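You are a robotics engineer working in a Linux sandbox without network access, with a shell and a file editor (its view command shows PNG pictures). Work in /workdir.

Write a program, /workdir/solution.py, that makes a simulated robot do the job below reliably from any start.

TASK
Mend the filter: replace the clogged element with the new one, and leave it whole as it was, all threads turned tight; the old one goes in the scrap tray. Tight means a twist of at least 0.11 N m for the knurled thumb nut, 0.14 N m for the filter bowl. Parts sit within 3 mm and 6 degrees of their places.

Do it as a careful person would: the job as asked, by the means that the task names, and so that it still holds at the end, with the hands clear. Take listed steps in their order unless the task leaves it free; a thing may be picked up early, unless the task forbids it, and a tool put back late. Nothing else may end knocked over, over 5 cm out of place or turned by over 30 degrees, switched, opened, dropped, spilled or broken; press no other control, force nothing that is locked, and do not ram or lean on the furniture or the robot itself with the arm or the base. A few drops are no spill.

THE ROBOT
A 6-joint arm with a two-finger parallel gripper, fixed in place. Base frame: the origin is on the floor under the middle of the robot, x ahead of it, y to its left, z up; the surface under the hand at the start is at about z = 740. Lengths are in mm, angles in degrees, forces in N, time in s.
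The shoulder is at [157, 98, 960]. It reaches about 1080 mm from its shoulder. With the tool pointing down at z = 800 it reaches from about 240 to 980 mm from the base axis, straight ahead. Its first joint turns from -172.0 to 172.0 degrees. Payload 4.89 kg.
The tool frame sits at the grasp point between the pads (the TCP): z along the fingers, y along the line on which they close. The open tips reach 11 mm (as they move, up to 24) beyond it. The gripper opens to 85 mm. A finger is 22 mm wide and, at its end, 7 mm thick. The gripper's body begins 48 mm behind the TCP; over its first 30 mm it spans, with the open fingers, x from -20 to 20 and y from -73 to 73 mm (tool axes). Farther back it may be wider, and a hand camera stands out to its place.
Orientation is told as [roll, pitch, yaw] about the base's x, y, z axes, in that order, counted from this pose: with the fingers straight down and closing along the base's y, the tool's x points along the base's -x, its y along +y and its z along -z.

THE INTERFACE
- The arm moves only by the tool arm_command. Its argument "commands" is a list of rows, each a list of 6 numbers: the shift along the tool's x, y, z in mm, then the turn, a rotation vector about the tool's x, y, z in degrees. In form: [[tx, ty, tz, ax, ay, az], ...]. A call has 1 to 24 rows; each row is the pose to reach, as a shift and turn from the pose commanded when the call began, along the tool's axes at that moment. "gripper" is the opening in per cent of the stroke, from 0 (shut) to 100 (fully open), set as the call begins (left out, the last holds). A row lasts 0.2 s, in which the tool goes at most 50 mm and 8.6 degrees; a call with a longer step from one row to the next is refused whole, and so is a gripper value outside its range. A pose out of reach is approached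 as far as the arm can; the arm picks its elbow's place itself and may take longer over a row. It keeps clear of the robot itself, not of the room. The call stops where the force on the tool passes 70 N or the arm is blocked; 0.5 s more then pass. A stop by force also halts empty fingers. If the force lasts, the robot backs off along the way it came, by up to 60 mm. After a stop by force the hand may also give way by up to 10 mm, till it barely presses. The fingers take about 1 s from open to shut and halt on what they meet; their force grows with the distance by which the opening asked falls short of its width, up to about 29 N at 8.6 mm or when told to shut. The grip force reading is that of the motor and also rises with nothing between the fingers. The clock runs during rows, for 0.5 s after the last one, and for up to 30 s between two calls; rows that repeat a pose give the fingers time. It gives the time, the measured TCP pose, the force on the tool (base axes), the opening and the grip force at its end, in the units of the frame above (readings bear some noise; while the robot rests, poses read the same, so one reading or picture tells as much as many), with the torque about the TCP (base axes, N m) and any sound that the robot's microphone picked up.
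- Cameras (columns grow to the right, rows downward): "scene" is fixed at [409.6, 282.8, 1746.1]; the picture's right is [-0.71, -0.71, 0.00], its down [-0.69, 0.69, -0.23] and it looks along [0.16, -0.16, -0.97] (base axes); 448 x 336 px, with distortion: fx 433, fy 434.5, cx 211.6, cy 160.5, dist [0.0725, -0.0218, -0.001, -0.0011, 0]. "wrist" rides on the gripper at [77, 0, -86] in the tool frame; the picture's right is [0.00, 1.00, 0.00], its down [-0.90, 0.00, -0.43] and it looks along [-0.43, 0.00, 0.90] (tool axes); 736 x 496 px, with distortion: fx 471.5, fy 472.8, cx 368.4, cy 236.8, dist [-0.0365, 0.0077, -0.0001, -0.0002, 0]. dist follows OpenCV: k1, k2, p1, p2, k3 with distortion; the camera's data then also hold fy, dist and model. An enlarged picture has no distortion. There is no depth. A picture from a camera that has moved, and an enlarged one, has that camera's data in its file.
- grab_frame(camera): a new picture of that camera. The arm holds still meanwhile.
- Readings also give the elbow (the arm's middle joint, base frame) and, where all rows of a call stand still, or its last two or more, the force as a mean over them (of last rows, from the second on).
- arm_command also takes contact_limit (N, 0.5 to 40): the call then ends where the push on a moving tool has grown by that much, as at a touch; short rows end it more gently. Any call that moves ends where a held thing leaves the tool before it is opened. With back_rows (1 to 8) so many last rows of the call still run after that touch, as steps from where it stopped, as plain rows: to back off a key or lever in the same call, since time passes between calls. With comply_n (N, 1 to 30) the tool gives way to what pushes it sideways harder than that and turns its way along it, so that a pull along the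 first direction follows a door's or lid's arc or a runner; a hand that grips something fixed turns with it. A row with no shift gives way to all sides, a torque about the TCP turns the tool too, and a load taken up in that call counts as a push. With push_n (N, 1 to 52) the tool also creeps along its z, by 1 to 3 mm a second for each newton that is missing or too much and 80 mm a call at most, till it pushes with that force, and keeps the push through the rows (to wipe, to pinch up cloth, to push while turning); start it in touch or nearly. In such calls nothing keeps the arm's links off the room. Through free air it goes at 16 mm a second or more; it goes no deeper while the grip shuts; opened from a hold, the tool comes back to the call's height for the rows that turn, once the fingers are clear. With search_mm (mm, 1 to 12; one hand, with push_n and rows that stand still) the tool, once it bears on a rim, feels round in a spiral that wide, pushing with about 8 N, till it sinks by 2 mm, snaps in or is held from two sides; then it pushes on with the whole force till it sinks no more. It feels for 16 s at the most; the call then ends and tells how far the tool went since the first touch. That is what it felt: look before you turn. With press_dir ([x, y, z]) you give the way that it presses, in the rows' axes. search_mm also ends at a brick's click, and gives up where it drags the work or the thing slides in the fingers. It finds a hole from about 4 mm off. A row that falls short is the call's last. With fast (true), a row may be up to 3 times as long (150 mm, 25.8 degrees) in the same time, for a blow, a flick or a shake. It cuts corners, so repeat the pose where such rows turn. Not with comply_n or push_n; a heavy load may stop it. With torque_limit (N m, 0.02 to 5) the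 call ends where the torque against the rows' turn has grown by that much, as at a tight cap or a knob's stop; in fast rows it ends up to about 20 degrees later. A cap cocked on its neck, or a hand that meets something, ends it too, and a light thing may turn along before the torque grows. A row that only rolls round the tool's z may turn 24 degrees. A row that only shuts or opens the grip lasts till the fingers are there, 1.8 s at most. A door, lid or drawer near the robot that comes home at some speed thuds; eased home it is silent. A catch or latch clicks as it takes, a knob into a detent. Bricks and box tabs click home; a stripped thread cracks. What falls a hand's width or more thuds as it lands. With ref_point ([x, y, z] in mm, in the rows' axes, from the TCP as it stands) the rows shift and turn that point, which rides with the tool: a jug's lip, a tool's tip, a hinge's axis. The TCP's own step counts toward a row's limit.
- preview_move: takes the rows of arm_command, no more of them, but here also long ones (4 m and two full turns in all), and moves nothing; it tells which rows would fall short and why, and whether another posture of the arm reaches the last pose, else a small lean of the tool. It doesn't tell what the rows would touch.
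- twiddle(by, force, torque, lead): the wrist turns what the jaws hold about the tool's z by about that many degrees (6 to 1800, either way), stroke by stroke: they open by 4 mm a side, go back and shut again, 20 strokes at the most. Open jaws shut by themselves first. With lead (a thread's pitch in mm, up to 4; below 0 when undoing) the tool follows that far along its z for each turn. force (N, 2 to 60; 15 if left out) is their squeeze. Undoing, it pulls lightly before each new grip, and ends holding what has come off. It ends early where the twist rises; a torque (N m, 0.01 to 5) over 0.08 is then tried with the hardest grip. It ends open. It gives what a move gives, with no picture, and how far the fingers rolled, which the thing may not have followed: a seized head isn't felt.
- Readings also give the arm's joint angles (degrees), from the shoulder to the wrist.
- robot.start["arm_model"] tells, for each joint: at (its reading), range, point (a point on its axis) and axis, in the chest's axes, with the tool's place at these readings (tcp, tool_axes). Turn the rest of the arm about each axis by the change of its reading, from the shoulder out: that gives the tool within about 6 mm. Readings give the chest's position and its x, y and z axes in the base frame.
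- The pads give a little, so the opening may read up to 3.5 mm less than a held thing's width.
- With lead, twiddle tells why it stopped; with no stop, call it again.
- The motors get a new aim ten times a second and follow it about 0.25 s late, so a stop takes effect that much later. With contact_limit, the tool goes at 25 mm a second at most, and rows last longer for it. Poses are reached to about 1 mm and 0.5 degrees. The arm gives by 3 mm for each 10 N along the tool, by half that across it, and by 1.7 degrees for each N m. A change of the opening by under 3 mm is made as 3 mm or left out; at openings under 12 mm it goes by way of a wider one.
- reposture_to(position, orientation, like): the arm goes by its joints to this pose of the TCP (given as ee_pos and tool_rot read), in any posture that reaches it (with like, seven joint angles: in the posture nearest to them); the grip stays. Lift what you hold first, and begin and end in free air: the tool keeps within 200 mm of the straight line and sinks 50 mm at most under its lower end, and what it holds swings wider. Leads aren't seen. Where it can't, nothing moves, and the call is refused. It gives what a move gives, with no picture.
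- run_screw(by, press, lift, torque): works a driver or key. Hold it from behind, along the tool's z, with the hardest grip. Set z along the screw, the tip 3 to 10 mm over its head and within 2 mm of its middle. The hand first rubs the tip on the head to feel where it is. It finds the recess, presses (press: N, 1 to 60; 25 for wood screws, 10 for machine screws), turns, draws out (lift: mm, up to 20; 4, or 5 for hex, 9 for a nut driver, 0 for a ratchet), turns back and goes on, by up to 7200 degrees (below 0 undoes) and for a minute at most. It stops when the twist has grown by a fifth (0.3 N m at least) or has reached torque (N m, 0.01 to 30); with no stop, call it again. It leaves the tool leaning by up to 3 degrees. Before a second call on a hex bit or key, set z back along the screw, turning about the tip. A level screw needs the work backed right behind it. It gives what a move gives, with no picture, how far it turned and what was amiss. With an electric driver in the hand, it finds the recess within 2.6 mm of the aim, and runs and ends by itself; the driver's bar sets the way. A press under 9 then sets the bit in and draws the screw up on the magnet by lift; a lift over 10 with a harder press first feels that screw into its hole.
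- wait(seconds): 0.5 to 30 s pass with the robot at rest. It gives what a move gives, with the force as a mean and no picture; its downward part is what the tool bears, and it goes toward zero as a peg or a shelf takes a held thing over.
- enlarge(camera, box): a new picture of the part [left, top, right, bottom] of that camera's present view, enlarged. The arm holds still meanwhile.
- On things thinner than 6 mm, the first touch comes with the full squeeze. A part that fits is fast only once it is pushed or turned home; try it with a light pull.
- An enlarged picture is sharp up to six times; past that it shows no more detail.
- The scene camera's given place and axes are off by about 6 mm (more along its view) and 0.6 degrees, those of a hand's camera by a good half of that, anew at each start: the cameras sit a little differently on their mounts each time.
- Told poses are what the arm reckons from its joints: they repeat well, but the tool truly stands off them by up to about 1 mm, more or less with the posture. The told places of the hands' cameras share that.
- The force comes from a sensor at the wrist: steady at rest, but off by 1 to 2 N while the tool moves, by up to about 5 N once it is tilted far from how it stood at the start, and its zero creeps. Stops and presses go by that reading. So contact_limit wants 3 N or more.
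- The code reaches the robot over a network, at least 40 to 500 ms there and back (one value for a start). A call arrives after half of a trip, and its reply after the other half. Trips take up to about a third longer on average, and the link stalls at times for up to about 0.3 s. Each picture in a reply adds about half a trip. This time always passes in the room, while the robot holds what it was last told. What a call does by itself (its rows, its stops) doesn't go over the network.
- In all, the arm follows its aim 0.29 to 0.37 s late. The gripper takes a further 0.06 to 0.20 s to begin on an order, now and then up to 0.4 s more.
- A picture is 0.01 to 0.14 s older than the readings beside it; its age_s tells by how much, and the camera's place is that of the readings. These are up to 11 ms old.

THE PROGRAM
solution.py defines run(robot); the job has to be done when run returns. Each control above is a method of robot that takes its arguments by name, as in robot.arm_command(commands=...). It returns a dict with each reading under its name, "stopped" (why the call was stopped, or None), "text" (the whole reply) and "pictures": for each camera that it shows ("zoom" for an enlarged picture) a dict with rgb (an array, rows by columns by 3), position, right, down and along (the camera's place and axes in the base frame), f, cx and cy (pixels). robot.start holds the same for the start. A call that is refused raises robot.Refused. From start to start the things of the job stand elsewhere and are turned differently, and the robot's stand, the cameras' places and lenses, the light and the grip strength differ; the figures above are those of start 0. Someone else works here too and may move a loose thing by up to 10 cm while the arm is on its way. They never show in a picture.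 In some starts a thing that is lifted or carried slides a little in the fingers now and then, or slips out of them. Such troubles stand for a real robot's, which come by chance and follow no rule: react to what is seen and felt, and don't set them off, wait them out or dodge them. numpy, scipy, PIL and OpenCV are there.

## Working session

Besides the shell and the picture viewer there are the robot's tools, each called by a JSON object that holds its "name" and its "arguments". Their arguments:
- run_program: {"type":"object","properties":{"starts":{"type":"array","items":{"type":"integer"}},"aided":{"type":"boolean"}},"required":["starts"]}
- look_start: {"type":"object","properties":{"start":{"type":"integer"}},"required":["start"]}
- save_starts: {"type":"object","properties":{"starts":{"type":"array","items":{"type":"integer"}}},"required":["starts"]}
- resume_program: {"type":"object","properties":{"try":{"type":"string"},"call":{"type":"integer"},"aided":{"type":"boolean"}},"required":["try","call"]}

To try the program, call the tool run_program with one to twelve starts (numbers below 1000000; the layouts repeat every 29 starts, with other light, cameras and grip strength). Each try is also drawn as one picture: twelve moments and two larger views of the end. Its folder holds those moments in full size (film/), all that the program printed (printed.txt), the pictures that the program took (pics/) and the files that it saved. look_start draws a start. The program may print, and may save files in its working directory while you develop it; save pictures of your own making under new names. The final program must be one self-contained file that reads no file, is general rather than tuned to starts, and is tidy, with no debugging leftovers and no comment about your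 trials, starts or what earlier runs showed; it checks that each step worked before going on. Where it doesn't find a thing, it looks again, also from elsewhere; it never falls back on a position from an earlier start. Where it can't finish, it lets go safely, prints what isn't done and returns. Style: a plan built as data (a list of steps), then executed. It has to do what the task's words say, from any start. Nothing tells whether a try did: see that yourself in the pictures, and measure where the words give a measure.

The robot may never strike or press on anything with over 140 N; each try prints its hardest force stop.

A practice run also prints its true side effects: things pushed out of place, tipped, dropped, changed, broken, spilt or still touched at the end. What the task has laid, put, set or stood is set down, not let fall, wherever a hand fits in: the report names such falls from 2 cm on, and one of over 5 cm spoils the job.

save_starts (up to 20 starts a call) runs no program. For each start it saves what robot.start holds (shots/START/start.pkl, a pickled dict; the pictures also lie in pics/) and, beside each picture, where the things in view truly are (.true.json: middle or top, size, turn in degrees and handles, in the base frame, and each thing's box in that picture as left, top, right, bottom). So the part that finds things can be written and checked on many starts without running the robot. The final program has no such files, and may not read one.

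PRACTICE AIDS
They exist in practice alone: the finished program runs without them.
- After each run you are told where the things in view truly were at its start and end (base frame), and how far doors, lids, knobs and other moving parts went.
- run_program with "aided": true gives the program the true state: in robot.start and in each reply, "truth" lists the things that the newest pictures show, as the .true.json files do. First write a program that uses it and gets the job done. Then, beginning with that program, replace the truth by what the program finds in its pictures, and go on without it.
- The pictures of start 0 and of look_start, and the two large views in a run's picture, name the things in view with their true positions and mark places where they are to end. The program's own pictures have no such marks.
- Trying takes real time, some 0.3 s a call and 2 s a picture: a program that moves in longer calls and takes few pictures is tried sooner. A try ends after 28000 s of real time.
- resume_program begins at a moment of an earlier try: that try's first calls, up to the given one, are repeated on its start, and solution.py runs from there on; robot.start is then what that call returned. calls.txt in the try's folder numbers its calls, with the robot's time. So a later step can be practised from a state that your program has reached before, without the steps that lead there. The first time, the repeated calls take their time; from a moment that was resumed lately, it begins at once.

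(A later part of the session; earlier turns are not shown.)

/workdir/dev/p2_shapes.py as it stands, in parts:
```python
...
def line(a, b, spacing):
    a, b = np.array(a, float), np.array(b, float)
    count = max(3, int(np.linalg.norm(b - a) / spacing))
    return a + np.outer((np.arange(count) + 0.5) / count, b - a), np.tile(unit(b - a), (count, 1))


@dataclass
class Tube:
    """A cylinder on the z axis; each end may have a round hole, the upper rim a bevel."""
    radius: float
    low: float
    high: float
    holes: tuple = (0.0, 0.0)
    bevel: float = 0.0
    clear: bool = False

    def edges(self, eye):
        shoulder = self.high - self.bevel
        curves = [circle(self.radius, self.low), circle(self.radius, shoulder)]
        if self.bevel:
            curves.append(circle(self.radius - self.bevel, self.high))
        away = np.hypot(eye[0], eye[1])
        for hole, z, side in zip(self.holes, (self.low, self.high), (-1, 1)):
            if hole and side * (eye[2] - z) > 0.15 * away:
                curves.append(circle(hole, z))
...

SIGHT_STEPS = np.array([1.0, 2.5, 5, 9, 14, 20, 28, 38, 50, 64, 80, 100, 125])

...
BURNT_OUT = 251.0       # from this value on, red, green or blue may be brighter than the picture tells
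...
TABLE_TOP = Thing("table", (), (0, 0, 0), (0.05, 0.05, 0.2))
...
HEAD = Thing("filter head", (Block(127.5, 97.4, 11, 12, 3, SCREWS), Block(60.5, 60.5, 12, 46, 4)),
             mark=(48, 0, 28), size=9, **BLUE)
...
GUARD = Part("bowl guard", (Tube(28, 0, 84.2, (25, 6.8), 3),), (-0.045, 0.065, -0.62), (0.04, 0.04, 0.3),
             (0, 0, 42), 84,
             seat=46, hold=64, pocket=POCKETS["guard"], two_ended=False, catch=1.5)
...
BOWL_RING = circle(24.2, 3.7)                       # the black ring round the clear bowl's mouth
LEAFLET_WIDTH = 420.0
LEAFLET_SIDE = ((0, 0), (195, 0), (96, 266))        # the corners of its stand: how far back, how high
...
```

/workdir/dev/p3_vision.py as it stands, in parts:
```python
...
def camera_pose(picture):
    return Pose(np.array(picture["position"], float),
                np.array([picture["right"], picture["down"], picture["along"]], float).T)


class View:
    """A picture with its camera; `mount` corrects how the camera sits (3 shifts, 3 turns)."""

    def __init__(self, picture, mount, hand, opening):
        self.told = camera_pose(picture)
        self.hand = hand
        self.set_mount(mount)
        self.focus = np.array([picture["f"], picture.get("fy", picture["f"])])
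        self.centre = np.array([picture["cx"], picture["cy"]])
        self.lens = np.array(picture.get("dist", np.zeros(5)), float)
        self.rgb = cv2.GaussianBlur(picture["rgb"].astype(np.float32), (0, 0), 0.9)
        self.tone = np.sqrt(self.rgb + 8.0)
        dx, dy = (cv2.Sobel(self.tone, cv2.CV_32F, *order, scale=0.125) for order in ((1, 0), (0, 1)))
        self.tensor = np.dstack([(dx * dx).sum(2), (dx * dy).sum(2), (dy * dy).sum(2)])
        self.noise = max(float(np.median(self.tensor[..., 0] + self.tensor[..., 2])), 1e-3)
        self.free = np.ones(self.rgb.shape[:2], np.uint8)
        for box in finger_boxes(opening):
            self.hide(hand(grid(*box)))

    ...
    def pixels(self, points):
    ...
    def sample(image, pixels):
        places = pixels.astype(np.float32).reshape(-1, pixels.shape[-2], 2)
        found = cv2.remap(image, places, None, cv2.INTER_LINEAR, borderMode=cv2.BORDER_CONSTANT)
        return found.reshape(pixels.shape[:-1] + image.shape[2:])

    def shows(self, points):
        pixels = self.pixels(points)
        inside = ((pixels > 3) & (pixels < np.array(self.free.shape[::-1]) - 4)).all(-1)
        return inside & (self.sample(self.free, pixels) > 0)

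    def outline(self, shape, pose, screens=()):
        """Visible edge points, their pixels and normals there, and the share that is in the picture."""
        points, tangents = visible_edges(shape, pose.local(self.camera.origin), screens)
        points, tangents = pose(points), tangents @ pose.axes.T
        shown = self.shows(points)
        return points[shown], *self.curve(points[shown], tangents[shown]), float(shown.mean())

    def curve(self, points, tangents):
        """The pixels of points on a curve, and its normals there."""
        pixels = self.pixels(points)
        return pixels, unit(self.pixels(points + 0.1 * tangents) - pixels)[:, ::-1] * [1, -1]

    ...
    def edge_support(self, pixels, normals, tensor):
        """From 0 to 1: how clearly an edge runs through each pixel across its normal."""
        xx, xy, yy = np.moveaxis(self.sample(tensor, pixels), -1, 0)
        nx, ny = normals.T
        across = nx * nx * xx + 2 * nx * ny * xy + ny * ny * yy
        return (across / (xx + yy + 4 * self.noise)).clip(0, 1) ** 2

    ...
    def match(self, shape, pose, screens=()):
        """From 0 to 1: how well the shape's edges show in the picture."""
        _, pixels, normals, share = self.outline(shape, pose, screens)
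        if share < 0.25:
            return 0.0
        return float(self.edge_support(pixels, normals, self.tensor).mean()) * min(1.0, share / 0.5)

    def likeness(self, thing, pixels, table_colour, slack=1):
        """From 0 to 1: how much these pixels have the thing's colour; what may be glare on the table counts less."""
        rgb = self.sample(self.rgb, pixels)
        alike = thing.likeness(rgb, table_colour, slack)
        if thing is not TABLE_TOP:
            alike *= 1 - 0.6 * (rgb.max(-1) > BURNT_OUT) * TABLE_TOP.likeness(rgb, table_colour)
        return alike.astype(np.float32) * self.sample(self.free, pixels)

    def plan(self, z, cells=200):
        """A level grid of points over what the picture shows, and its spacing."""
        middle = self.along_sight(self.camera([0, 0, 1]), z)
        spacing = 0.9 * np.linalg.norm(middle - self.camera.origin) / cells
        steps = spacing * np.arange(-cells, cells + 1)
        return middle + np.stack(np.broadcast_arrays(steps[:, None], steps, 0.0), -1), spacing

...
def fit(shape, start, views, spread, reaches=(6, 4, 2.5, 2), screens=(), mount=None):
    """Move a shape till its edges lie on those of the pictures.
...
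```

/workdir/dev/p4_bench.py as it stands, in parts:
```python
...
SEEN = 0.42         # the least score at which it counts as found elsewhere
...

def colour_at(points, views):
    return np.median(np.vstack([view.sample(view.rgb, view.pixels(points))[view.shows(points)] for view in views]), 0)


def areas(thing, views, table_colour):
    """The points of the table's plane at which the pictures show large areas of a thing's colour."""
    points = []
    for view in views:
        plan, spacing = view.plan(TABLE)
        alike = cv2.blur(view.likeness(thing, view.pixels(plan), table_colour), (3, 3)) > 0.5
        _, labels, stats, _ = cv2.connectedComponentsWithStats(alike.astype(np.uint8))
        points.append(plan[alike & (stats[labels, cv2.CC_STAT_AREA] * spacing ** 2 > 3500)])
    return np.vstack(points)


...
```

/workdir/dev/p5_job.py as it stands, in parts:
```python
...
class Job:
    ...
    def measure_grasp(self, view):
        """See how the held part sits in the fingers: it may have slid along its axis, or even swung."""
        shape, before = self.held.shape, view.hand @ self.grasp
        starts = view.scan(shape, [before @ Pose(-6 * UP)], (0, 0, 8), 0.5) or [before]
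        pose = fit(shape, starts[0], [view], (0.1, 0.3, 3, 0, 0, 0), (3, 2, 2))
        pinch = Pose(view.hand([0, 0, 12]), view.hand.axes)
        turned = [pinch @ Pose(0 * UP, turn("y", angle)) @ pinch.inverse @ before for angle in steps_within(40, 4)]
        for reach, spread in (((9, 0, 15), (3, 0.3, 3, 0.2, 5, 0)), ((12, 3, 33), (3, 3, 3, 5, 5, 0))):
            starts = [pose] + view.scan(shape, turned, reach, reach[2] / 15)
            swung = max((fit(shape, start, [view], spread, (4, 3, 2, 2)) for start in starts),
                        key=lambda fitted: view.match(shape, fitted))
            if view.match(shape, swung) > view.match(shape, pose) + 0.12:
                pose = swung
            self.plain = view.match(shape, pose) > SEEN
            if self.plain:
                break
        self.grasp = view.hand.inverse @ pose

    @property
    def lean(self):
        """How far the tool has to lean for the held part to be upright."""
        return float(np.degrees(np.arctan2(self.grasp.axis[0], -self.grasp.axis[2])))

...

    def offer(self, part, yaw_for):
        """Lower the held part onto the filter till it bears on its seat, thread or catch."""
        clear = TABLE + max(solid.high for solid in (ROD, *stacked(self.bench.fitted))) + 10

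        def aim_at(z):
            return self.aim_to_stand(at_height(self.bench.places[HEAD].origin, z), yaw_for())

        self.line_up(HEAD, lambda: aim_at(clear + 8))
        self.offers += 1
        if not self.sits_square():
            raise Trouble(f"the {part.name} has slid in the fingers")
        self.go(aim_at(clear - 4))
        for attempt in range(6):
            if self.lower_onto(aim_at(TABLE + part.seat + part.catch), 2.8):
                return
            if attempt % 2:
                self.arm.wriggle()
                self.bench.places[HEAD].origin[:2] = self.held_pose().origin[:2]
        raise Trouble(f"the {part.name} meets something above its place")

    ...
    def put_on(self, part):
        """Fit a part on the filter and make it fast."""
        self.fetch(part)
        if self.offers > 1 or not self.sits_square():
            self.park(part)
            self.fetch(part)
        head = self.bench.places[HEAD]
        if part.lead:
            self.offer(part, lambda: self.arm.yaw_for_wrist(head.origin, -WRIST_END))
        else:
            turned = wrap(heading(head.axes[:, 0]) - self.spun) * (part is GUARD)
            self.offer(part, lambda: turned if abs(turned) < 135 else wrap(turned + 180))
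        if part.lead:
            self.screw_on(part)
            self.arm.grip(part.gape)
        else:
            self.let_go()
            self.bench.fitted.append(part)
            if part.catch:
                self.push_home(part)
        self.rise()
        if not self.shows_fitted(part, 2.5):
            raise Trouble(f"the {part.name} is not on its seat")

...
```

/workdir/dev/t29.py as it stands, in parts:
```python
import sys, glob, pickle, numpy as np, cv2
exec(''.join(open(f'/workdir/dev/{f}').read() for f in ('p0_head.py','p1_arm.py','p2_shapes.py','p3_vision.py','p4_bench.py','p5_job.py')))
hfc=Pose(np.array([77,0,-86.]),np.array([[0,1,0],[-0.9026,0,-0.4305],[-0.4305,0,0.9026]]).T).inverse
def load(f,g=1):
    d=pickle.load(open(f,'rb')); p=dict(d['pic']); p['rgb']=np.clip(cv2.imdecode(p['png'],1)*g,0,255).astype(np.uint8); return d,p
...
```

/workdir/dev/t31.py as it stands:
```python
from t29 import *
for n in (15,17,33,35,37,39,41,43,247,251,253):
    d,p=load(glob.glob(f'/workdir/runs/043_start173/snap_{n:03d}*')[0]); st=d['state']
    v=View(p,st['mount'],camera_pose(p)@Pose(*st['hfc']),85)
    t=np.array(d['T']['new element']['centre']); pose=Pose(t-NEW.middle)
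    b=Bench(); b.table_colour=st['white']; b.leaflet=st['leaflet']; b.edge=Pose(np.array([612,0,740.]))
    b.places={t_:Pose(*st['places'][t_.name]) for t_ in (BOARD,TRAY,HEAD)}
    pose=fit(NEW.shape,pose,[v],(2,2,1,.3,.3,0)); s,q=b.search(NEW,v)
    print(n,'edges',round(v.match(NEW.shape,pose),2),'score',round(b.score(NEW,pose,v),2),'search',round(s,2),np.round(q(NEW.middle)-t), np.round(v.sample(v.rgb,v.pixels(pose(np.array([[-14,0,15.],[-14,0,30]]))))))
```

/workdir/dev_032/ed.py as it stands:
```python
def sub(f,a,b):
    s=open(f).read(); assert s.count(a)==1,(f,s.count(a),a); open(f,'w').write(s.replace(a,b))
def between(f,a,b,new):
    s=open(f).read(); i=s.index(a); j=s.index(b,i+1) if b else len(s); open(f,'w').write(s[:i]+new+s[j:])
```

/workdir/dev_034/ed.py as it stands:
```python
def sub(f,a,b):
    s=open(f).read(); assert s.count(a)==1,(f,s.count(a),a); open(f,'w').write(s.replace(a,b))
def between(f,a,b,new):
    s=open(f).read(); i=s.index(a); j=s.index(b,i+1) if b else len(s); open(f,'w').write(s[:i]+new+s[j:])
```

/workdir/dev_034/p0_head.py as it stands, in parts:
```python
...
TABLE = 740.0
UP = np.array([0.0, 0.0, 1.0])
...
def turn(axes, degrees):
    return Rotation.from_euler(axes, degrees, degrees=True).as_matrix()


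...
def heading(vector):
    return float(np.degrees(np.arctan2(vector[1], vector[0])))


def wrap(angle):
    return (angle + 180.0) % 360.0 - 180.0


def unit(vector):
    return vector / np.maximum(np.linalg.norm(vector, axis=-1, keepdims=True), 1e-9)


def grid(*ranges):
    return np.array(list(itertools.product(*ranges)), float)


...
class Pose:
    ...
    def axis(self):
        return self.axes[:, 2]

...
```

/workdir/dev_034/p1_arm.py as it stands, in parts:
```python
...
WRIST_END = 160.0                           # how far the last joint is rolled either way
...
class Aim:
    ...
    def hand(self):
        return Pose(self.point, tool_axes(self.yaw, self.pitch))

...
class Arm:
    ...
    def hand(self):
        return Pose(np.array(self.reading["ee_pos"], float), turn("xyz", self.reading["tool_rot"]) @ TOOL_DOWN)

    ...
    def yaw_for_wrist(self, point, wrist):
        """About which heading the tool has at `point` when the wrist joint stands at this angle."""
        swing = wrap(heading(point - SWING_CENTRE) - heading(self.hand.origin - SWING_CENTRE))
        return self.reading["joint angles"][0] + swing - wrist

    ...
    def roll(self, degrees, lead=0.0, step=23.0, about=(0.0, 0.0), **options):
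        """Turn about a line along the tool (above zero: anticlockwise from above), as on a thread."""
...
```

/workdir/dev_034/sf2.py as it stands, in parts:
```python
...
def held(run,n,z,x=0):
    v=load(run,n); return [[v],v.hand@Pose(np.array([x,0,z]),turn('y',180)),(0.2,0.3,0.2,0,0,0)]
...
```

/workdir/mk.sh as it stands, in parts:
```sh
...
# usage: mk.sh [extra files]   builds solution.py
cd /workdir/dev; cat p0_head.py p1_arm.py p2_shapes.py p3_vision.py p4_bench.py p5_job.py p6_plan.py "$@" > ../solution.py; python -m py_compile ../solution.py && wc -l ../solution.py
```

```bash
cd /workdir/dev; python - <<'EOF'
from ed import sub
sub('p3_vision.py', '''how much these pixels have the thing's colour; what may be glare on the table counts less."""''', '''how much these pixels have the thing's colour, unless they may be glare on the table."""''')
sub('p3_vision.py', "alike *= 1 - 0.6 * (rgb.max(-1) > BURNT_OUT) * TABLE_TOP", "alike *= 1 - self.sample(self.glare, pixels) * TABLE_TOP")
sub('p3_vision.py', '''        self.free = np.ones(''', '''        mm_per_pixel = (self.camera.origin[2] - TABLE) / self.focus[0]
        self.glare = large(self.rgb.max(-1) > BURNT_OUT, 2500 / mm_per_pixel ** 2).astype(np.float32)
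        self.free = np.ones(''')
sub('p3_vision.py', '''class View:''', '''def large(mask, least):
    """What of a mask hangs together in areas of at least so many pixels."""
    _, labels, stats, _ = cv2.connectedComponentsWithStats(mask.astype(np.uint8))
    return mask & (stats[labels, cv2.CC_STAT_AREA] > least)


class View:''')
sub('p4_bench.py', '''        _, labels, stats, _ = cv2.connectedComponentsWithStats(alike.astype(np.uint8))
        points.append(plan[alike & (stats[labels, cv2.CC_STAT_AREA] * spacing ** 2 > 3500)])
''', '''        points.append(plan[large(alike, 3500 / spacing ** 2)])
''')
sub('t31.py', ", np.round(v.sample(v.rgb,v.pixels(pose(np.array([[-14,0,15.],[-14,0,30]]))))))", ")")
EOF
python t31.py
(python t29.py 240 028 032 > /tmp/a.txt 2>&1 &  python t29.py 285 028 032 > /tmp/b.txt 2>&1; wait); paste <(sed 's/\[.*elem//' /tmp/a.txt) <(sed 's/\[.*elem//' /tmp/b.txt)
```

```text
15 edges 0.95 score 0.2 search 0.84 [  4.  -3. -14.]
17 edges 0.98 score 0.98 search 0.98 [-0. -0. -0.]
33 edges 0.98 score 0.98 search 0.98 [-1. -0.  2.]
35 edges 0.99 score 0.99 search 0.99 [-1. -0.  2.]
37 edges 0.94 score 0.94 search 0.94 [-1. -1.  2.]
39 edges 0.98 score 0.98 search 0.98 [-0.  0.  2.]
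41 edges 0.9 score 0.9 search 0.9 [-2.  0.  2.]
43 edges 0.98 score 0.98 search 0.98 [-1. -0.  2.]
247 edges 0.98 score 0.98 search 0.98 [-1. -0.  2.]
251 edges 0.92 score 0.92 search 0.92 [-1. -0.  2.]
253 edges 0.98 score 0.98 search 0.98 [-1.  0.  2.]
124  0.98/0 edge 499 leaf inf 139.0	124  0.97/0 edge 494 leaf inf 139.0
125  0.77/0 edge 511 leaf 239.0 192.0	125  0.61/7 edge 511 leaf 236.0 192.0
126  0.89/0 edge 610 leaf 162.0 174.0	126  0.87/0 edge 612 leaf 162.0 174.0
127  0.91/0 edge 609 leaf 101.0 95.0	127  0.87/0 edge 608 leaf 101.0 95.0
128  0.97/0 edge 496 leaf 114.0 101.0	128  0.90/0 edge 496 leaf 114.0 101.0
129  0.79/0 edge 560 leaf 103.0 123.0	129  0.64/209!! edge 560 leaf 103.0 123.0
130  0.98/0 edge 496 leaf 243.0 239.0	130  0.98/8 edge 496 leaf 243.0 239.0
131  0.87/0 edge 512 leaf 144.0 126.0	131  0.64/0 edge 512 leaf 144.0 126.0
132  0.84/0 edge 516 leaf 116.0 109.0	132  0.66/15!! edge 515 leaf 116.0 109.0
133  0.85/0 edge 503 leaf 187.0 194.0	133  0.86/0 edge 505 leaf 187.0 194.0
134  0.98/0 edge 497 leaf 122.0 135.0	134  0.97/0 edge 497 leaf 122.0 135.0
135  0.90/0 edge 608 leaf 122.0 111.0	135  0.44/16!! edge 607 leaf 122.0 111.0
150  0.97/0 edge 508 leaf 211.0 192.0	150  0.97/1 edge 508 leaf 211.0 192.0
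151  0.97/3 edge 559 leaf 137.0 139.0	151  0.93/3 edge 559 leaf 137.0 139.0
152  0.98/0 edge 504 leaf 138.0 127.0	152  0.98/2 edge 504 leaf 138.0 127.0
153  0.98/0 edge 498 leaf 138.0 142.0	153  0.97/0 edge 495 leaf 138.0 142.0
154  0.86/0 edge 508 leaf 200.0 192.0	154  0.65/6 edge 508 leaf 200.0 192.0
155  0.94/0 edge 605 leaf 266.0 171.0	155  0.87/0 edge 604 leaf 266.0 171.0
156  0.97/0 edge 608 leaf 104.0 93.0	156  0.95/0 edge 608 leaf 104.0 93.0
157  0.97/0 edge 497 leaf 86.0 100.0	157  0.94/15!! edge 497 leaf 86.0 100.0
158  0.80/1 edge 558 leaf 124.0 120.0	158  0.63/179!! edge 552 leaf 124.0 120.0
159  0.98/2 edge 494 leaf 244.0 234.0	159  0.96/2 edge 494 leaf 244.0 234.0
160  0.87/0 edge 510 leaf 120.0 125.0	160  0.58/0 edge 510 leaf 120.0 125.0
161  0.81/5 edge 512 leaf 125.0 108.0	161  0.50/163!! edge 512 leaf 125.0 108.0
```

```bash
cd /workdir/dev; (python t29.py 0 023 026 > /tmp/a.txt 2>&1 &  python t29.py 0 028 032 > /tmp/b.txt 2>&1; wait); cat /tmp/a.txt /tmp/b.txt | awk '/!!/ || ($NF-$(NF-1))^2>9'; cat /tmp/a.txt /tmp/b.txt | wc -l; python t29.py 208 028 | awk '/!!/ || ($NF-$(NF-1))^2>100';  cd ..; ./mk.sh spy.py; awk 'length>120{print FILENAME": "FNR": "length}' dev/p*.py
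```

```text
103 [141 153 161] boar 0.75/0 tray 0.98/0 head 0.77/0 elem 0.86/376!! edge 515 leaf 119.0 119.0
48
1740 ../solution.py
```

{"name": "run_program", "arguments": {"starts": [173], "aided": true}}

```text
start 173: the program ran to its end; ended at 696 s after 330 calls; force stops 0; side effects: none; picture: runs/044_start173/film.png
truly, at the start (base frame, mm): filter head middle [750.0, 185.0, 796.0], turned -112.0 degrees; new element middle [784.0, 389.0, 773.0], turned 151.0 degrees; filter bowl middle [750.0, 185.0, 833.0], turned -112.0 degrees; bowl guard middle [750.0, 185.0, 828.0], turned -112.0 degrees; clogged element middle [750.0, 185.0, 815.0], turned -112.0 degrees; scrap tray top [758.0, 11.0, 744.0], turned -110.0 degrees; scrap tray middle [758.0, 11.0, 752.0], turned -110.0 degrees
truly, at the end (base frame, mm): filter head middle [750.0, 184.0, 796.0], turned -112.0 degrees; new element middle [751.0, 185.0, 815.0], turned -170.0 degrees; filter bowl middle [750.0, 184.0, 833.0], turned 109.0 degrees; bowl guard middle [750.0, 184.0, 828.0], turned -113.0 degrees; clogged element middle [758.0, 11.0, 763.0], turned -113.0 degrees; scrap tray top [758.0, 11.0, 744.0], turned -110.0 degrees; scrap tray middle [758.0, 11.0, 752.0], turned -110.0 degrees
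The filter is mended.
```

```bash
cd /workdir; python - <<'EOF'
import glob,re
out=[]
for f in sorted(glob.glob('runs/*/log.txt')):
    t=open(f).read()
    if 'push_home' not in t: continue
    g=re.findall(r'TRUE bowl guard (\S+) (\S+) (\S+) yaw (\S+) tilt (\S+)',t); h=re.findall(r'TRUE filter head (\S+) (\S+) (\S+) yaw (\S+)',t)
    if not g or not h: continue
    d=(int(g[-1][3])-int(h[-1][3])+180)%360-180
    tail=t[t.rindex('> push_home'):]
    out.append((f[5:-8],d,g[-1][2],'snap' in tail.split('shows_fitted')[0]))
print(len(out)); print([o for o in out if abs(o[1])>5]); import numpy as np; print(np.bincount([abs(o[1]) for o in out if abs(o[1])<=5]))
EOF
cd dev; python - <<'EOF'
from t29 import *
ims=[]
for r,pat in (('044_start173','snap_006*'),('044_start173','snap_008*'),('044_start173','snap_01[01]*'),('044_start173','*park-guard_line_up*'),('032_start158','*park-guard_line_up*'),('032_start158','*park-guard_leave*')):
    d,p=load(sorted(glob.glob(f'/workdir/runs/{r}/{pat}'))[-1]); st=d['state']
    v=View(p,st['mount'],camera_pose(p)@Pose(*st['hfc']),85)
    c=v.pixels(np.array(d['T']['bowl guard']['centre'])).round().astype(int); x0,y0=np.clip(c-170,0,[396,156])
    ims.append(cv2.resize(p['rgb'][y0:y0+340,x0:x0+340],(480,480))); print(d['T']['bowl guard']['yaw'],d['rot'])
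Image.fromarray(np.vstack([np.hstack(ims[:3]),np.hstack(ims[3:])])).save('/workdir/pics/m.png')
print(d['T']['bowl guard'])
EOF
```

```text
85
[('022_start1', 93, '828', True), ('022_start17', -72, '828', True), ('023_start18', -117, '828', True), ('024_start15', 41, '828', True), ('025_start0', -68, '828', True), ('025_start1', 156, '828', True), ('025_start15', 70, '828', True), ('025_start19', -108, '828', True), ('025_start6', 123, '828', True), ('026_start107', 125, '828', True), ('027_start118', 112, '828', True), ('027_start120', -175, '828', True), ('027_start123', -116, '828', True), ('028_start130', -172, '828', True), ('028_start134', 11, '828', True), ('029_start139', -112, '828', True), ('029_start142', 96, '828', True), ('030_start148', 107, '828', True), ('031_start140', -113, '828', True)]
[32 21  3  5  4  1]
-112.0 [0.0, 0.2, 0.1]
-112.0 [-0.2, 0.1, -90.2]
-112.0 [-0.4, 0.0, 89.9]
-112.0 [-0.2, -0.2, 0.0]
-156.0 [0.0, 0.1, 0.1]
-156.0 [0.3, -0.2, 0.1]
{'name': 'bowl guard', 'centre': [778.0, 410.0, 818.0], 'size': [56.0, 56.0, 84.0], 'yaw': -156.0, 'tilt': 0, 'foot_top_z': [776.0, 860.0]}
```

View /workdir/pics/m.png

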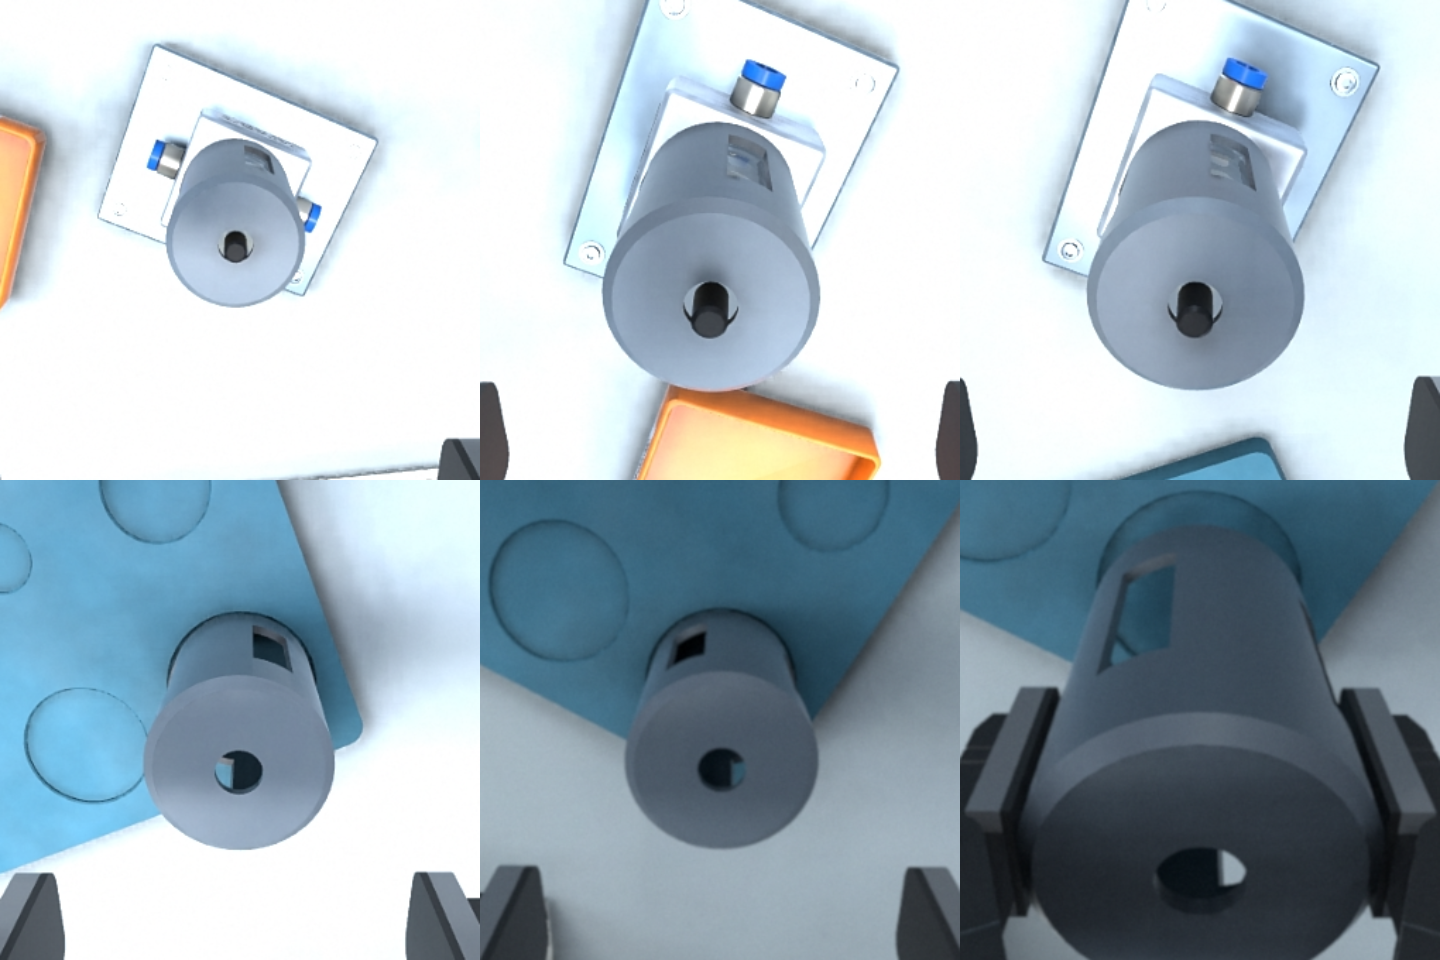

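```bash
cd /workdir/dev; python - <<'EOF'
from ed import sub
sub('p2_shapes.py', '''SIGHT_STEPS = ''', '''@dataclass
class Windows:
    """Four upright slots in a round wall, on its x and y axes."""
    radius: float
    width: float
    low: float
    high: float
    clear: bool = True

    def edges(self, eye):
        half = self.width / 2
        out = np.sqrt(self.radius ** 2 - half ** 2)
        corners = [(out, -half, self.low), (out, half, self.low), (out, half, self.high), (out, -half, self.high)]
        return [line(axes @ a, axes @ b, 1.5) for axes in turn("z", grid(range(0, 360, 90)))
                for a, b in zip(corners, corners[1:] + corners[:1])]


SIGHT_STEPS = ''')
EOF
cat > t32.py <<'EOF'
from t29 import *
S=[]
for f in sorted(sum([glob.glob(f'/workdir/runs/{n}_start*/snap_*guard*') for n in ('028','029','030','032','043','044')],[])):
    d,p=load(f); st=d['state']
    if st['held']!='bowl guard' or 'bowl guard' not in d['T']: continue
    t=d['T']['bowl guard']
    if t['tilt']>8: continue
    v=View(p,st['mount'],camera_pose(p)@Pose(*st['hfc']),d['w'])
    pose=fit(GUARD.shape,Pose(np.array(t['centre'])-GUARD.middle,turn('z',t['yaw'])),[v],(3,3,3,4,4,0))
    S.append((f[14:40],v,pose))
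print(len(S))
if __name__=='__main__':
    def sc(w,lo,hi): return np.mean([v.match((Windows(28,w,lo,hi),),pose,GUARD.shape) for _,v,pose in S[::4]])
    w,lo,hi=13,14,56
    for it in range(2):
        w=max(np.arange(9,18,.5),key=lambda x:sc(x,lo,hi)); lo=max(np.arange(6,30,1.),key=lambda x:sc(w,x,hi)); hi=max(np.arange(40,70,1.),key=lambda x:sc(w,lo,x)); print(w,lo,hi,sc(w,lo,hi))
    _,v,pose=S[0]; print(v.outline((Windows(28,w,lo,hi),),pose,GUARD.shape)[3])
EOF
python t32.py
```

```text
83Traceback (most recent call last):
  File "/workdir/dev/t32.py", line 16, in <module>
    w=max(np.arange(9,18,.5),key=lambda x:sc(x,lo,hi)); lo=max(np.arange(6,30,1.),key=lambda x:sc(w,x,hi)); hi=max(np.arange(40,70,1.),key=lambda x:sc(w,lo,x)); print(w,lo,hi,sc(w,lo,hi))
  File "/workdir/dev/t32.py", line 16, in <lambda>
    w=max(np.arange(9,18,.5),key=lambda x:sc(x,lo,hi)); lo=max(np.arange(6,30,1.),key=lambda x:sc(w,x,hi)); hi=max(np.arange(40,70,1.),key=lambda x:sc(w,lo,x)); print(w,lo,hi,sc(w,lo,hi))
                                          ~~^^^^^^^^^
  File "/workdir/dev/t32.py", line 13, in sc
    def sc(w,lo,hi): return np.mean([v.match((Windows(28,w,lo,hi),),pose,GUARD.shape) for _,v,pose in S[::4]])
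                                     ~~~~~~~^^^^^^^^^^^^^^^^^^^^^^^^^^^^^^^^^^^^^^^^^
  File "<string>", line 647, in match
  File "<string>", line 607, in outline
  File "<string>", line 601, in shows
  File "<string>", line 594, in sample
ValueError: cannot reshape array of size 0 into shape (0,2)
```

```bash
cd /workdir/dev; python - <<'EOF'
from ed import between
between('p2_shapes.py', '''@dataclass
class Windows:''', 'SIGHT_STEPS = ', '''@dataclass
class Windows:
    """The sides of four upright slots in a round wall, on its x and y axes and `span` degrees wide."""
    radius: float
    span: float
    low: float
    high: float
    clear: bool = True

    def edges(self, eye):
        angles = np.radians(grid(range(0, 360, 90), (-self.span / 2, self.span / 2)).sum(1))
        return [line((x, y, self.low), (x, y, self.high), 1.5)
                for x, y in self.radius * np.stack([np.cos(angles), np.sin(angles)], 1)]


''')
EOF
python - <<'EOF'
import sys; sys.path.insert(0,'/workdir/dev')
from t32 import *
def sup(v,pose,W):
    _,px,n,share=v.outline((W,),pose,GUARD.shape)
    return v.edge_support(px,n,v.tensor).mean()
for span in np.arange(22,36,1.): print(span, round(np.mean([sup(v,p,Windows(28,span,20,45)) for _,v,p in S[::3]]),2),end=' | ')
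print()
best_span=max(np.arange(22,36,.5),key=lambda s:np.mean([sup(v,p,Windows(28,s,20,45)) for _,v,p in S[::3]]))
for z in range(2,70,4): print(z, round(np.mean([sup(v,p,Windows(28,best_span,z,z+4)) for _,v,p in S[::3]]),2),end=' | ')
print(best_span)
EOF
```

```text
83Traceback (most recent call last):
  File "<stdin>", line 6, in <module>
  File "<stdin>", line 4, in sup
  File "<string>", line 605, in outline
  File "<string>", line 599, in shows
  File "<string>", line 592, in sample
ValueError: cannot reshape array of size 0 into shape (0,2)
```

```bash
cd /workdir/dev; python - <<'EOF'
from ed import between, sub
between('p2_shapes.py', '''@dataclass
class Windows:''', 'SIGHT_STEPS = ', '')
sub('p2_shapes.py', "LEAFLET_WIDTH = ", "WINDOW_SPAN, WINDOW_HEIGHTS = 28, range(14, 56, 2)  # the guard's four windows: degrees wide, mm over its foot\nLEAFLET_WIDTH = ")
sub('p4_bench.py', "def colour_at(", '''def window_turn(pose, view):
    """By how much the guard's windows are turned from the x and y axes of its pose, if their sides show clearly."""
    angles, heights = grid(range(360), WINDOW_HEIGHTS).T
    outward = (pose.axes @ turn("z", angles[:, None]))[..., 0]
    points = pose(np.outer(heights, UP)) + GUARD.radius * outward
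    seen = view.shows(points) & ((unit(view.camera.origin - points) * outward).sum(1) > 0.12)
    support = view.edge_support(*view.curve(points, pose.axis), view.tensor) * seen
    sides = support.reshape(4, 90, -1).mean(2).sum(0)
    both = np.roll(sides, WINDOW_SPAN // 2) + np.roll(sides, -WINDOW_SPAN // 2)
    global DBG; DBG = sides, both, support.reshape(4, 90, -1).sum(0)
    return (both.argmax() + 45) % 90 - 45 if both.max() > 0.0 else 0.0


def colour_at(''')
EOF
python - <<'EOF'
import sys; sys.path.insert(0,'/workdir/dev')
from t32 import *
import t29
A=[];R=[]
for n,v,p in S:
    a=window_turn(p,v); s,b,z=t29.DBG; A.append(z); R.append((a,round(b.max(),2),round(np.median(b),2),round(np.degrees(np.arccos(-v.hand.axis[2])))))
A=np.mean(A,0); print(np.round(A.mean(1)[np.r_[70:90,0:21]],2)); print(np.round(A[[75,76,77,13,14,15]].mean(0),2))
print(sorted((int(a),float(b),float(c),d) for a,b,c,d in R))
EOF
```

```text
83<stdin>:6: RuntimeWarning: invalid value encountered in arccos
Traceback (most recent call last):
  File "<stdin>", line 6, in <module>
ValueError: cannot convert float NaN to integer
```

```bash
cd /workdir/dev; cat > t33.py <<'EOF'
from t32 import *
import t29
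A=[];R=[]
for n,v,p in S:
    a=window_turn(p,v); s,b,z=t29.DBG; A.append(z); R.append((int(a),round(float(b.max()),2),round(float(np.median(b)),2),round(Pose(0*UP,-v.hand.axes).tilt)))
A=np.mean(A,0); print(np.round(A.mean(1)[np.r_[70:90,0:21]],2)); print(np.round(A[[75,76,77,13,14,15]].mean(0),2))
print(*sorted(R))
EOF
python t33.py
```

```text
83
[0.29 0.29 0.29 0.37 0.58 0.84 1.02 0.96 0.71 0.48 0.42 0.38 0.35 0.3
 0.22 0.18 0.16 0.13 0.13 0.13 0.15 0.14 0.14 0.14 0.13 0.14 0.17 0.21
 0.23 0.26 0.3  0.35 0.5  0.74 0.81 0.59 0.32 0.21 0.18 0.16 0.16]
[0.17 0.27 0.42 0.72 0.86 0.83 0.78 0.89 0.94 0.95 0.95 0.96 0.95 0.95
 0.97 0.97 0.95 0.96 0.97 0.98 0.97]
(-27, 0.96, 0.2, 0) (-27, 1.61, 0.47, 0) (-26, 1.67, 0.68, 0) (-14, 1.54, 0.71, 0) (-13, 1.44, 0.56, 0) (-2, 1.61, 0.17, 0) (-2, 2.44, 0.58, 0) (-1, 1.57, 0.56, 0) (-1, 1.72, 0.2, 0) (-1, 2.14, 0.8, 0) (-1, 2.24, 0.8, 0) (-1, 2.36, 0.95, 1) (-1, 2.41, 1.3, 1) (-1, 2.43, 0.99, 1) (-1, 2.44, 0.44, 0) (-1, 2.51, 0.76, 0) (-1, 2.53, 0.65, 0) (-1, 2.55, 0.61, 1) (-1, 2.56, 0.41, 0) (0, 0.0, 0.0, 48) (0, 0.0, 0.0, 50) (0, 0.0, 0.0, 50) (0, 0.0, 0.0, 50) (0, 0.0, 0.0, 50) (0, 1.2, 0.31, 0) (0, 1.39, 0.54, 1) (0, 1.42, 0.19, 0) (0, 1.49, 0.2, 0) (0, 1.49, 0.7, 0) (0, 1.51, 0.6, 1) (0, 1.57, 0.36, 0) (0, 1.6, 0.57, 0) (0, 1.6, 0.59, 0) (0, 1.61, 0.23, 0) (0, 1.66, 0.31, 0) (0, 1.67, 0.38, 1) (0, 1.72, 0.38, 0) (0, 1.73, 0.45, 1) (0, 1.76, 0.24, 1) (0, 1.77, 0.56, 0) (0, 1.83, 0.42, 0) (0, 2.04, 0.65, 0) (0, 2.11, 0.71, 0) (0, 2.15, 0.62, 0) (0, 2.27, 0.77, 0) (0, 2.34, 0.54, 0) (0, 2.39, 0.29, 0) (0, 2.41, 0.54, 0) (0, 2.42, 0.24, 0) (0, 2.44, 0.46, 0) (0, 2.45, 0.2, 0) (0, 2.47, 0.64, 0) (0, 2.49, 0.45, 1) (0, 2.5, 0.46, 0) (0, 2.52, 0.52, 1) (0, 2.53, 0.53, 1) (0, 2.54, 0.43, 0) (0, 2.55, 0.24, 0) (0, 2.55, 0.42, 0) (0, 2.56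, 0.38, 0) (0, 2.56, 0.63, 0) (0, 2.57, 0.75, 0) (0, 2.58, 0.46, 0) (0, 2.6, 0.22, 0) (0, 2.61, 0.81, 0) (0, 2.64, 0.55, 0) (1, 1.02, 0.15, 0) (1, 1.47, 0.39, 0) (1, 1.52, 0.2, 0) (1, 1.62, 0.31, 0) (1, 1.66, 0.25, 0) (1, 1.74, 0.39, 1) (1, 1.83, 0.89, 0) (1, 1.86, 0.65, 1) (1, 2.32, 0.6, 0) (1, 2.33, 0.84, 1) (1, 2.36, 0.52, 0) (1, 2.44, 0.48, 0) (1, 2.52, 0.51, 0) (26, 1.42, 0.59, 0) (26, 1.68, 0.55, 1) (26, 1.7, 0.81, 1) (28, 1.69, 0.73, 1)
```

```bash
cd /workdir/dev; cat > t34.py <<'EOF'
from t32 import *
def maps(pose,view,H):
    angles,heights=grid(range(360),H).T
    outward=(pose.axes@turn('z',angles[:,None]))[...,0]
    points=pose(np.outer(heights,UP))+28*outward
    seen=view.shows(points)&((unit(view.camera.origin-points)*outward).sum(1)>0.12)
    px,n=view.curve(points,pose.axis)
    sup=view.edge_support(px,n,view.tensor)*seen
    px,n2=view.curve(points,np.cross(pose.axis,outward))
    sup2=view.edge_support(px,n2,view.tensor)*seen
    xx,xy,yy=np.moveaxis(view.sample(view.tensor,px),-1,0)
    st=np.sqrt(xx+yy)
    return [m.reshape(4,90,-1).sum(0) for m in (sup,sup2,sup*st,sup2*st)]
H=np.arange(8,74,1.); M=[maps(p,v,H) for _,v,p in S]
A=np.mean([m[3] for m in M],0); print(dict(zip(H.astype(int).tolist(),np.round(A[np.r_[82:90,0:9]].mean(0),2).tolist())))
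sel=(H>=20)&(H<=56)
for name,f in dict(sum_sup=lambda m:(lambda s:np.roll(s,14)+np.roll(s,-14))(m[0][:,sel].mean(1)), prod_sup=lambda m:(lambda s:np.roll(s,14)*np.roll(s,-14))(m[0][:,sel].mean(1)),
    sum_st=lambda m:(lambda s:np.roll(s,14)+np.roll(s,-14))(m[2][:,sel].mean(1)), prod_st=lambda m:(lambda s:np.sqrt(np.roll(s,14)*np.roll(s,-14)))(m[2][:,sel].mean(1))).items():
    r=[(int((f(m).argmax()+45)%90-45),round(float(f(m).max()),2),S[i][0][:12]) for i,m in enumerate(M)]
    print(name,[x for x in r if abs(x[0])>2], 'least good',sorted(x[1] for x in r if abs(x[0])<=2 and x[1]>0)[:4])
EOF
python t34.py
```

```text
83
{8: 0.01, 9: 0.01, 10: 0.01, 11: 0.01, 12: 0.01, 13: 0.01, 14: 0.02, 15: 0.05, 16: 0.16, 17: 0.39, 18: 0.56, 19: 0.47, 20: 0.25, 21: 0.12, 22: 0.08, 23: 0.09, 24: 0.3, 25: 0.62, 26: 0.7, 27: 0.54, 28: 0.34, 29: 0.23, 30: 0.17, 31: 0.14, 32: 0.12, 33: 0.1, 34: 0.09, 35: 0.08, 36: 0.07, 37: 0.08, 38: 0.08, 39: 0.09, 40: 0.09, 41: 0.09, 42: 0.09, 43: 0.08, 44: 0.08, 45: 0.08, 46: 0.09, 47: 0.08, 48: 0.08, 49: 0.09, 50: 0.09, 51: 0.08, 52: 0.07, 53: 0.06, 54: 0.06, 55: 0.06, 56: 0.05, 57: 0.05, 58: 0.05, 59: 0.06, 60: 0.12, 61: 0.42, 62: 1.19, 63: 0.47, 64: 0.01, 65: 0.0, 66: 0.0, 67: 0.0, 68: 0.0, 69: 0.0, 70: 0.0, 71: 0.0, 72: 0.0, 73: 0.0}
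sum_sup [(-27, 1.09, '029_start137'), (26, 1.79, '032_start150'), (26, 1.51, '032_start154'), (-27, 1.69, '032_start157')] least good [1.15, 1.28, 1.53, 1.58]
prod_sup [(-27, 0.26, '029_start137'), (26, 0.8, '032_start150'), (26, 0.55, '032_start154'), (-27, 0.71, '032_start157')] least good [0.3, 0.39, 0.58, 0.6]
sum_st [(25, 1.46, '028_start125'), (-24, 2.07, '028_start127'), (26, 1.14, '028_start128'), (-25, 2.04, '028_start134'), (-27, 0.54, '029_start137'), (25, 1.98, '030_start149'), (25, 1.2, '032_start150'), (25, 1.2, '032_start154'), (-23, 2.32, '032_start156'), (27, 1.02, '032_start157')] least good [0.6, 0.8, 0.82, 0.92]
prod_st [(25, 0.39, '032_start150'), (-27, 0.34, '032_start157')] least good [0.2, 0.25, 0.3, 0.39]
```

```bash
cd /workdir/dev; python - <<'EOF'
from ed import between, sub
sub('p2_shapes.py', "WINDOW_SPAN, WINDOW_HEIGHTS = 28, range(14, 56, 2)  # the guard's four windows: degrees wide, mm over its foot\n", 
 "WINDOW = (14, 26, 62)                               # each of the guard's four: degrees to either side, sill, top\n")
between('p4_bench.py', "def window_turn(", "def colour_at(", '''def window_turn(pose, view):
    """How clearly the guard's windows show, and by how much they are turned from the x and y axes of its pose."""
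    half, sill, top = WINDOW
    outward = (pose.axes @ turn("z", grid(range(360))))[..., 0]

    def edge_at(z, tangents):
        points = pose(z * UP) + GUARD.radius * outward
        seen = view.shows(points) & ((unit(view.camera.origin - points) * outward).sum(1) > 0.12)
        return (view.edge_support(*view.curve(points, tangents), view.tensor) * seen).reshape(4, 90).max(0)

    sides = np.mean([edge_at(z, pose.axis) for z in range(sill, top, 2)], 0)
    tops = np.mean([edge_at(z, np.cross(pose.axis, outward)) for z in (top - 1, top, top + 1)], 0)
    scores = np.roll(sides, half) * np.roll(sides, -half) * np.mean([np.roll(tops, k) for k in range(-half, half)], 0)
    return scores.max() ** (1 / 3), (scores.argmax() + 45) % 90 - 45


''')
EOF
python - <<'EOF'
import sys; sys.path.insert(0,'/workdir/dev')
from t32 import *
import time
t=time.time(); R=[window_turn(p,v) for _,v,p in S]; print((time.time()-t)/len(S))
print(*sorted((round(float(s),2),int(a)) for s,a in R))
# with the pose as the program has it, and turned on purpose
R=[window_turn(p@Pose(np.array([0.4,-0.3,1.0]),turn('z',30)),v) for _,v,p in S]; print(np.unique([a for s,a in R if s>0.3],return_counts=True))
EOF
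```

```text
83
0.005613533847303276
(0.0, 0) (0.0, 0) (0.0, 0) (0.0, 0) (0.0, 0) (0.31, 0) (0.42, 1) (0.63, 0) (0.64, -2) (0.66, 1) (0.68, -1) (0.68, 0) (0.68, 0) (0.7, 0) (0.7, 0) (0.71, 0) (0.71, 0) (0.71, 0) (0.73, 0) (0.73, 0) (0.75, 0) (0.75, 0) (0.76, 0) (0.77, 0) (0.77, 0) (0.78, -1) (0.79, 0) (0.79, 1) (0.8, 0) (0.8, 0) (0.81, 0) (0.82, 0) (0.82, 0) (0.82, 0) (0.83, 0) (0.83, 0) (0.83, 1) (0.84, -1) (0.84, 0) (0.84, 1) (0.85, -1) (0.85, -1) (0.86, -1) (0.86, 0) (0.86, 0) (0.86, 0) (0.86, 1) (0.86, 1) (0.87, 0) (0.87, 0) (0.87, 0) (0.88, -1) (0.88, 0) (0.88, 0) (0.88, 0) (0.88, 1) (0.89, -1) (0.89, 0) (0.89, 0) (0.89, 0) (0.89, 0) (0.9, -1) (0.9, -1) (0.9, -1) (0.9, 0) (0.9, 0) (0.9, 0) (0.9, 0) (0.9, 0) (0.9, 1) (0.91, -1) (0.91, 0) (0.92, 0) (0.92, 0) (0.92, 0) (0.92, 0) (0.93, 0) (0.93, 0) (0.93, 0) (0.94, -1) (0.94, 0) (0.94, 0) (0.95, -1)
(array([-33, -32, -31, -30, -29, -28]), array([ 1,  5, 45, 23,  2,  1]))
```

```bash
cd /workdir/dev; python - <<'EOF'
from ed import between, sub
J='p5_job.py'
sub(J, '''        self.grasp = view.hand.inverse @ pose

''', '''        self.grasp = view.hand.inverse @ pose
        if self.held is GUARD:
            score, angle = window_turn(pose @ Pose(0 * UP, turn("z", self.spun)), view)
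            self.spun += angle * (score > SEEN)

''')
sub(J, '''    def offer(self, part, yaw_for):
''', '''    def fitting_yaw(self):
        """The heading for fitting what is held: wound back for a thread, and with the guard's windows as they were."""
        head = self.bench.places[HEAD]
        if self.held.lead:
            return self.arm.yaw_for_wrist(head.origin, -WRIST_END)
        yaw = wrap(heading(head.axes[:, 0]) - self.spun) * (self.held is GUARD)
        return yaw if abs(yaw) < 135 else wrap(yaw + 180)

    def offer(self, part):
''')
sub(J, "origin, z), yaw_for())", "origin, z), self.fitting_yaw())")
sub(J, '''        head = self.bench.places[HEAD]
        if part.lead:
            self.offer(part, lambda: self.arm.yaw_for_wrist(head.origin, -WRIST_END))
        else:
            turned = wrap(heading(head.axes[:, 0]) - self.spun) * (part is GUARD)
            self.offer(part, lambda: turned if abs(turned) < 135 else wrap(turned + 180))
''', '''        self.offer(part)
''')
EOF
cd ..; ./mk.sh spy.py; awk 'length>120{print FILENAME": "FNR": "length}' dev/p*.py; grep -n "def window_turn" -A 18 dev/p4_bench.py | head -5
```

```text
1763 ../solution.py
32:def window_turn(pose, view):
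33-    """How clearly the guard's windows show, and by how much they are turned from the x and y axes of its pose."""
34-    half, sill, top = WINDOW
35-    outward = (pose.axes @ turn("z", grid(range(360))))[..., 0]
36-
```

{"name": "run_program", "arguments": {"starts": [165,148,107,134], "aided": true}}

```text
start 165: the program ran to its end; ended at 880 s after 416 calls; force stops 0; side effects: none; picture: runs/045_start165/film.png
truly, at the start (base frame, mm): filter head middle [611.0, 185.0, 796.0], turned -63.0 degrees; new element middle [673.0, 457.0, 773.0], turned -114.0 degrees; knurled thumb nut middle [611.0, 185.0, 851.0], turned -63.0 degrees; filter bowl middle [611.0, 185.0, 833.0], turned -63.0 degrees; bowl guard middle [611.0, 185.0, 828.0], turned -63.0 degrees; clogged element middle [611.0, 185.0, 815.0], turned -63.0 degrees; scrap tray top [687.0, 19.0, 744.0], turned -95.0 degrees; scrap tray middle [687.0, 19.0, 752.0], turned -95.0 degrees; filter service board middle [670.0, 476.0, 747.0], turned -84.0 degrees
truly, at the end (base frame, mm): filter head middle [611.0, 185.0, 796.0], turned -64.0 degrees; knurled thumb nut middle [611.0, 185.0, 851.0], turned 36.0 degrees; filter bowl middle [611.0, 185.0, 833.0], turned 178.0 degrees; bowl guard middle [611.0, 185.0, 828.0], turned 26.0 degrees; clogged element middle [687.0, 20.0, 763.0], turned -63.0 degrees; scrap tray top [687.0, 19.0, 744.0], turned -95.0 degrees; scrap tray middle [687.0, 19.0, 752.0], turned -95.0 degrees
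pull off the guard: it slipped out of the fingers
unscrew the thumb nut: it slipped out of the fingers
unscrew the thumb nut: it slipped out of the fingers
screw the thumb nut tight: it slipped out of the fingers
push the guard home: it slipped out of the fingers
The filter is mended.

start 148: the program ran to its end; ended at 751 s after 334 calls; force stops 0; side effects: none; picture: runs/045_start148/film.png
truly, at the start (base frame, mm): filter head middle [880.0, 155.0, 796.0], turned -72.0 degrees; new element middle [869.0, 302.0, 754.0], turned 17.0 degrees; filter bowl middle [880.0, 155.0, 833.0], turned -72.0 degrees; bowl guard middle [880.0, 155.0, 828.0], turned -72.0 degrees; scrap tray top [744.0, -21.0, 744.0], turned -91.0 degrees
truly, at the end (base frame, mm): filter head middle [880.0, 154.0, 796.0], turned -72.0 degrees; new element middle [880.0, 154.0, 815.0], turned 57.0 degrees; filter bowl middle [880.0, 154.0, 833.0], turned 151.0 degrees; bowl guard middle [880.0, 154.0, 828.0], turned -73.0 degrees; clogged element middle [744.0, -22.0, 763.0], turned -71.0 degrees; scrap tray top [744.0, -21.0, 744.0], turned -91.0 degrees; scrap tray middle [744.0, -21.0, 752.0], turned -91.0 degrees
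The filter is mended.

start 107: the program ran to its end; ended at 779 s after 346 calls; force stops 0; side effects: none; picture: runs/045_start107/film.png
truly, at the start (base frame, mm): filter head middle [611.0, 185.0, 796.0], turned -63.0 degrees; new element middle [673.0, 457.0, 773.0], turned -114.0 degrees; filter bowl middle [611.0, 185.0, 833.0], turned -63.0 degrees; bowl guard middle [611.0, 185.0, 828.0], turned -63.0 degrees; clogged element middle [611.0, 185.0, 815.0], turned -63.0 degrees; scrap tray top [687.0, 19.0, 744.0], turned -95.0 degrees; filter service board middle [670.0, 476.0, 747.0], turned -84.0 degrees
truly, at the end (base frame, mm): filter head middle [611.0, 185.0, 796.0], turned -64.0 degrees; knurled thumb nut middle [611.0, 185.0, 851.0], turned 7.0 degrees; filter bowl middle [611.0, 185.0, 833.0], turned -179.0 degrees; bowl guard middle [611.0, 185.0, 828.0], turned -64.0 degrees; clogged element middle [687.0, 20.0, 763.0], turned -64.0 degrees; scrap tray top [687.0, 19.0, 744.0], turned -95.0 degrees; scrap tray middle [687.0, 19.0, 752.0], turned -95.0 degrees
The filter is mended.

start 134: the program ran to its end; ended at 758 s after 342 calls; force stops 0; side effects: none; picture: runs/045_start134/film.png
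truly, at the start (base frame, mm): filter head middle [656.0, 169.0, 796.0], turned -117.0 degrees; new element middle [635.0, 319.0, 773.0], turned -62.0 degrees; baffle disc middle [656.0, 169.0, 839.0], turned -117.0 degrees; filter bowl middle [656.0, 169.0, 833.0], turned -117.0 degrees; bowl guard middle [656.0, 169.0, 828.0], turned -117.0 degrees; clogged element middle [656.0, 169.0, 815.0], turned -117.0 degrees; scrap tray top [584.0, -52.0, 744.0], turned -103.0 degrees; filter service board middle [605.0, 385.0, 747.0], turned -90.0 degrees
truly, at the end (base frame, mm): filter head middle [656.0, 169.0, 796.0], turned -117.0 degrees; new element middle [656.0, 169.0, 815.0], turned -2.0 degrees; knurled thumb nut middle [656.0, 169.0, 851.0], turned -5.0 degrees; filter bowl middle [656.0, 169.0, 833.0], turned 133.0 degrees; bowl guard middle [656.0, 169.0, 828.0], turned -117.0 degrees; clogged element middle [584.0, -51.0, 763.0], turned -116.0 degrees; scrap tray top [584.0, -52.0, 744.0], turned -103.0 degrees; scrap tray middle [584.0, -52.0, 752.0], turned -103.0 degrees; air filter leaflet middle [890.0, 157.0, 873.0], turned -87.0 degrees
screw the thumb nut tight: it slipped out of the fingers
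The filter is mended.
```

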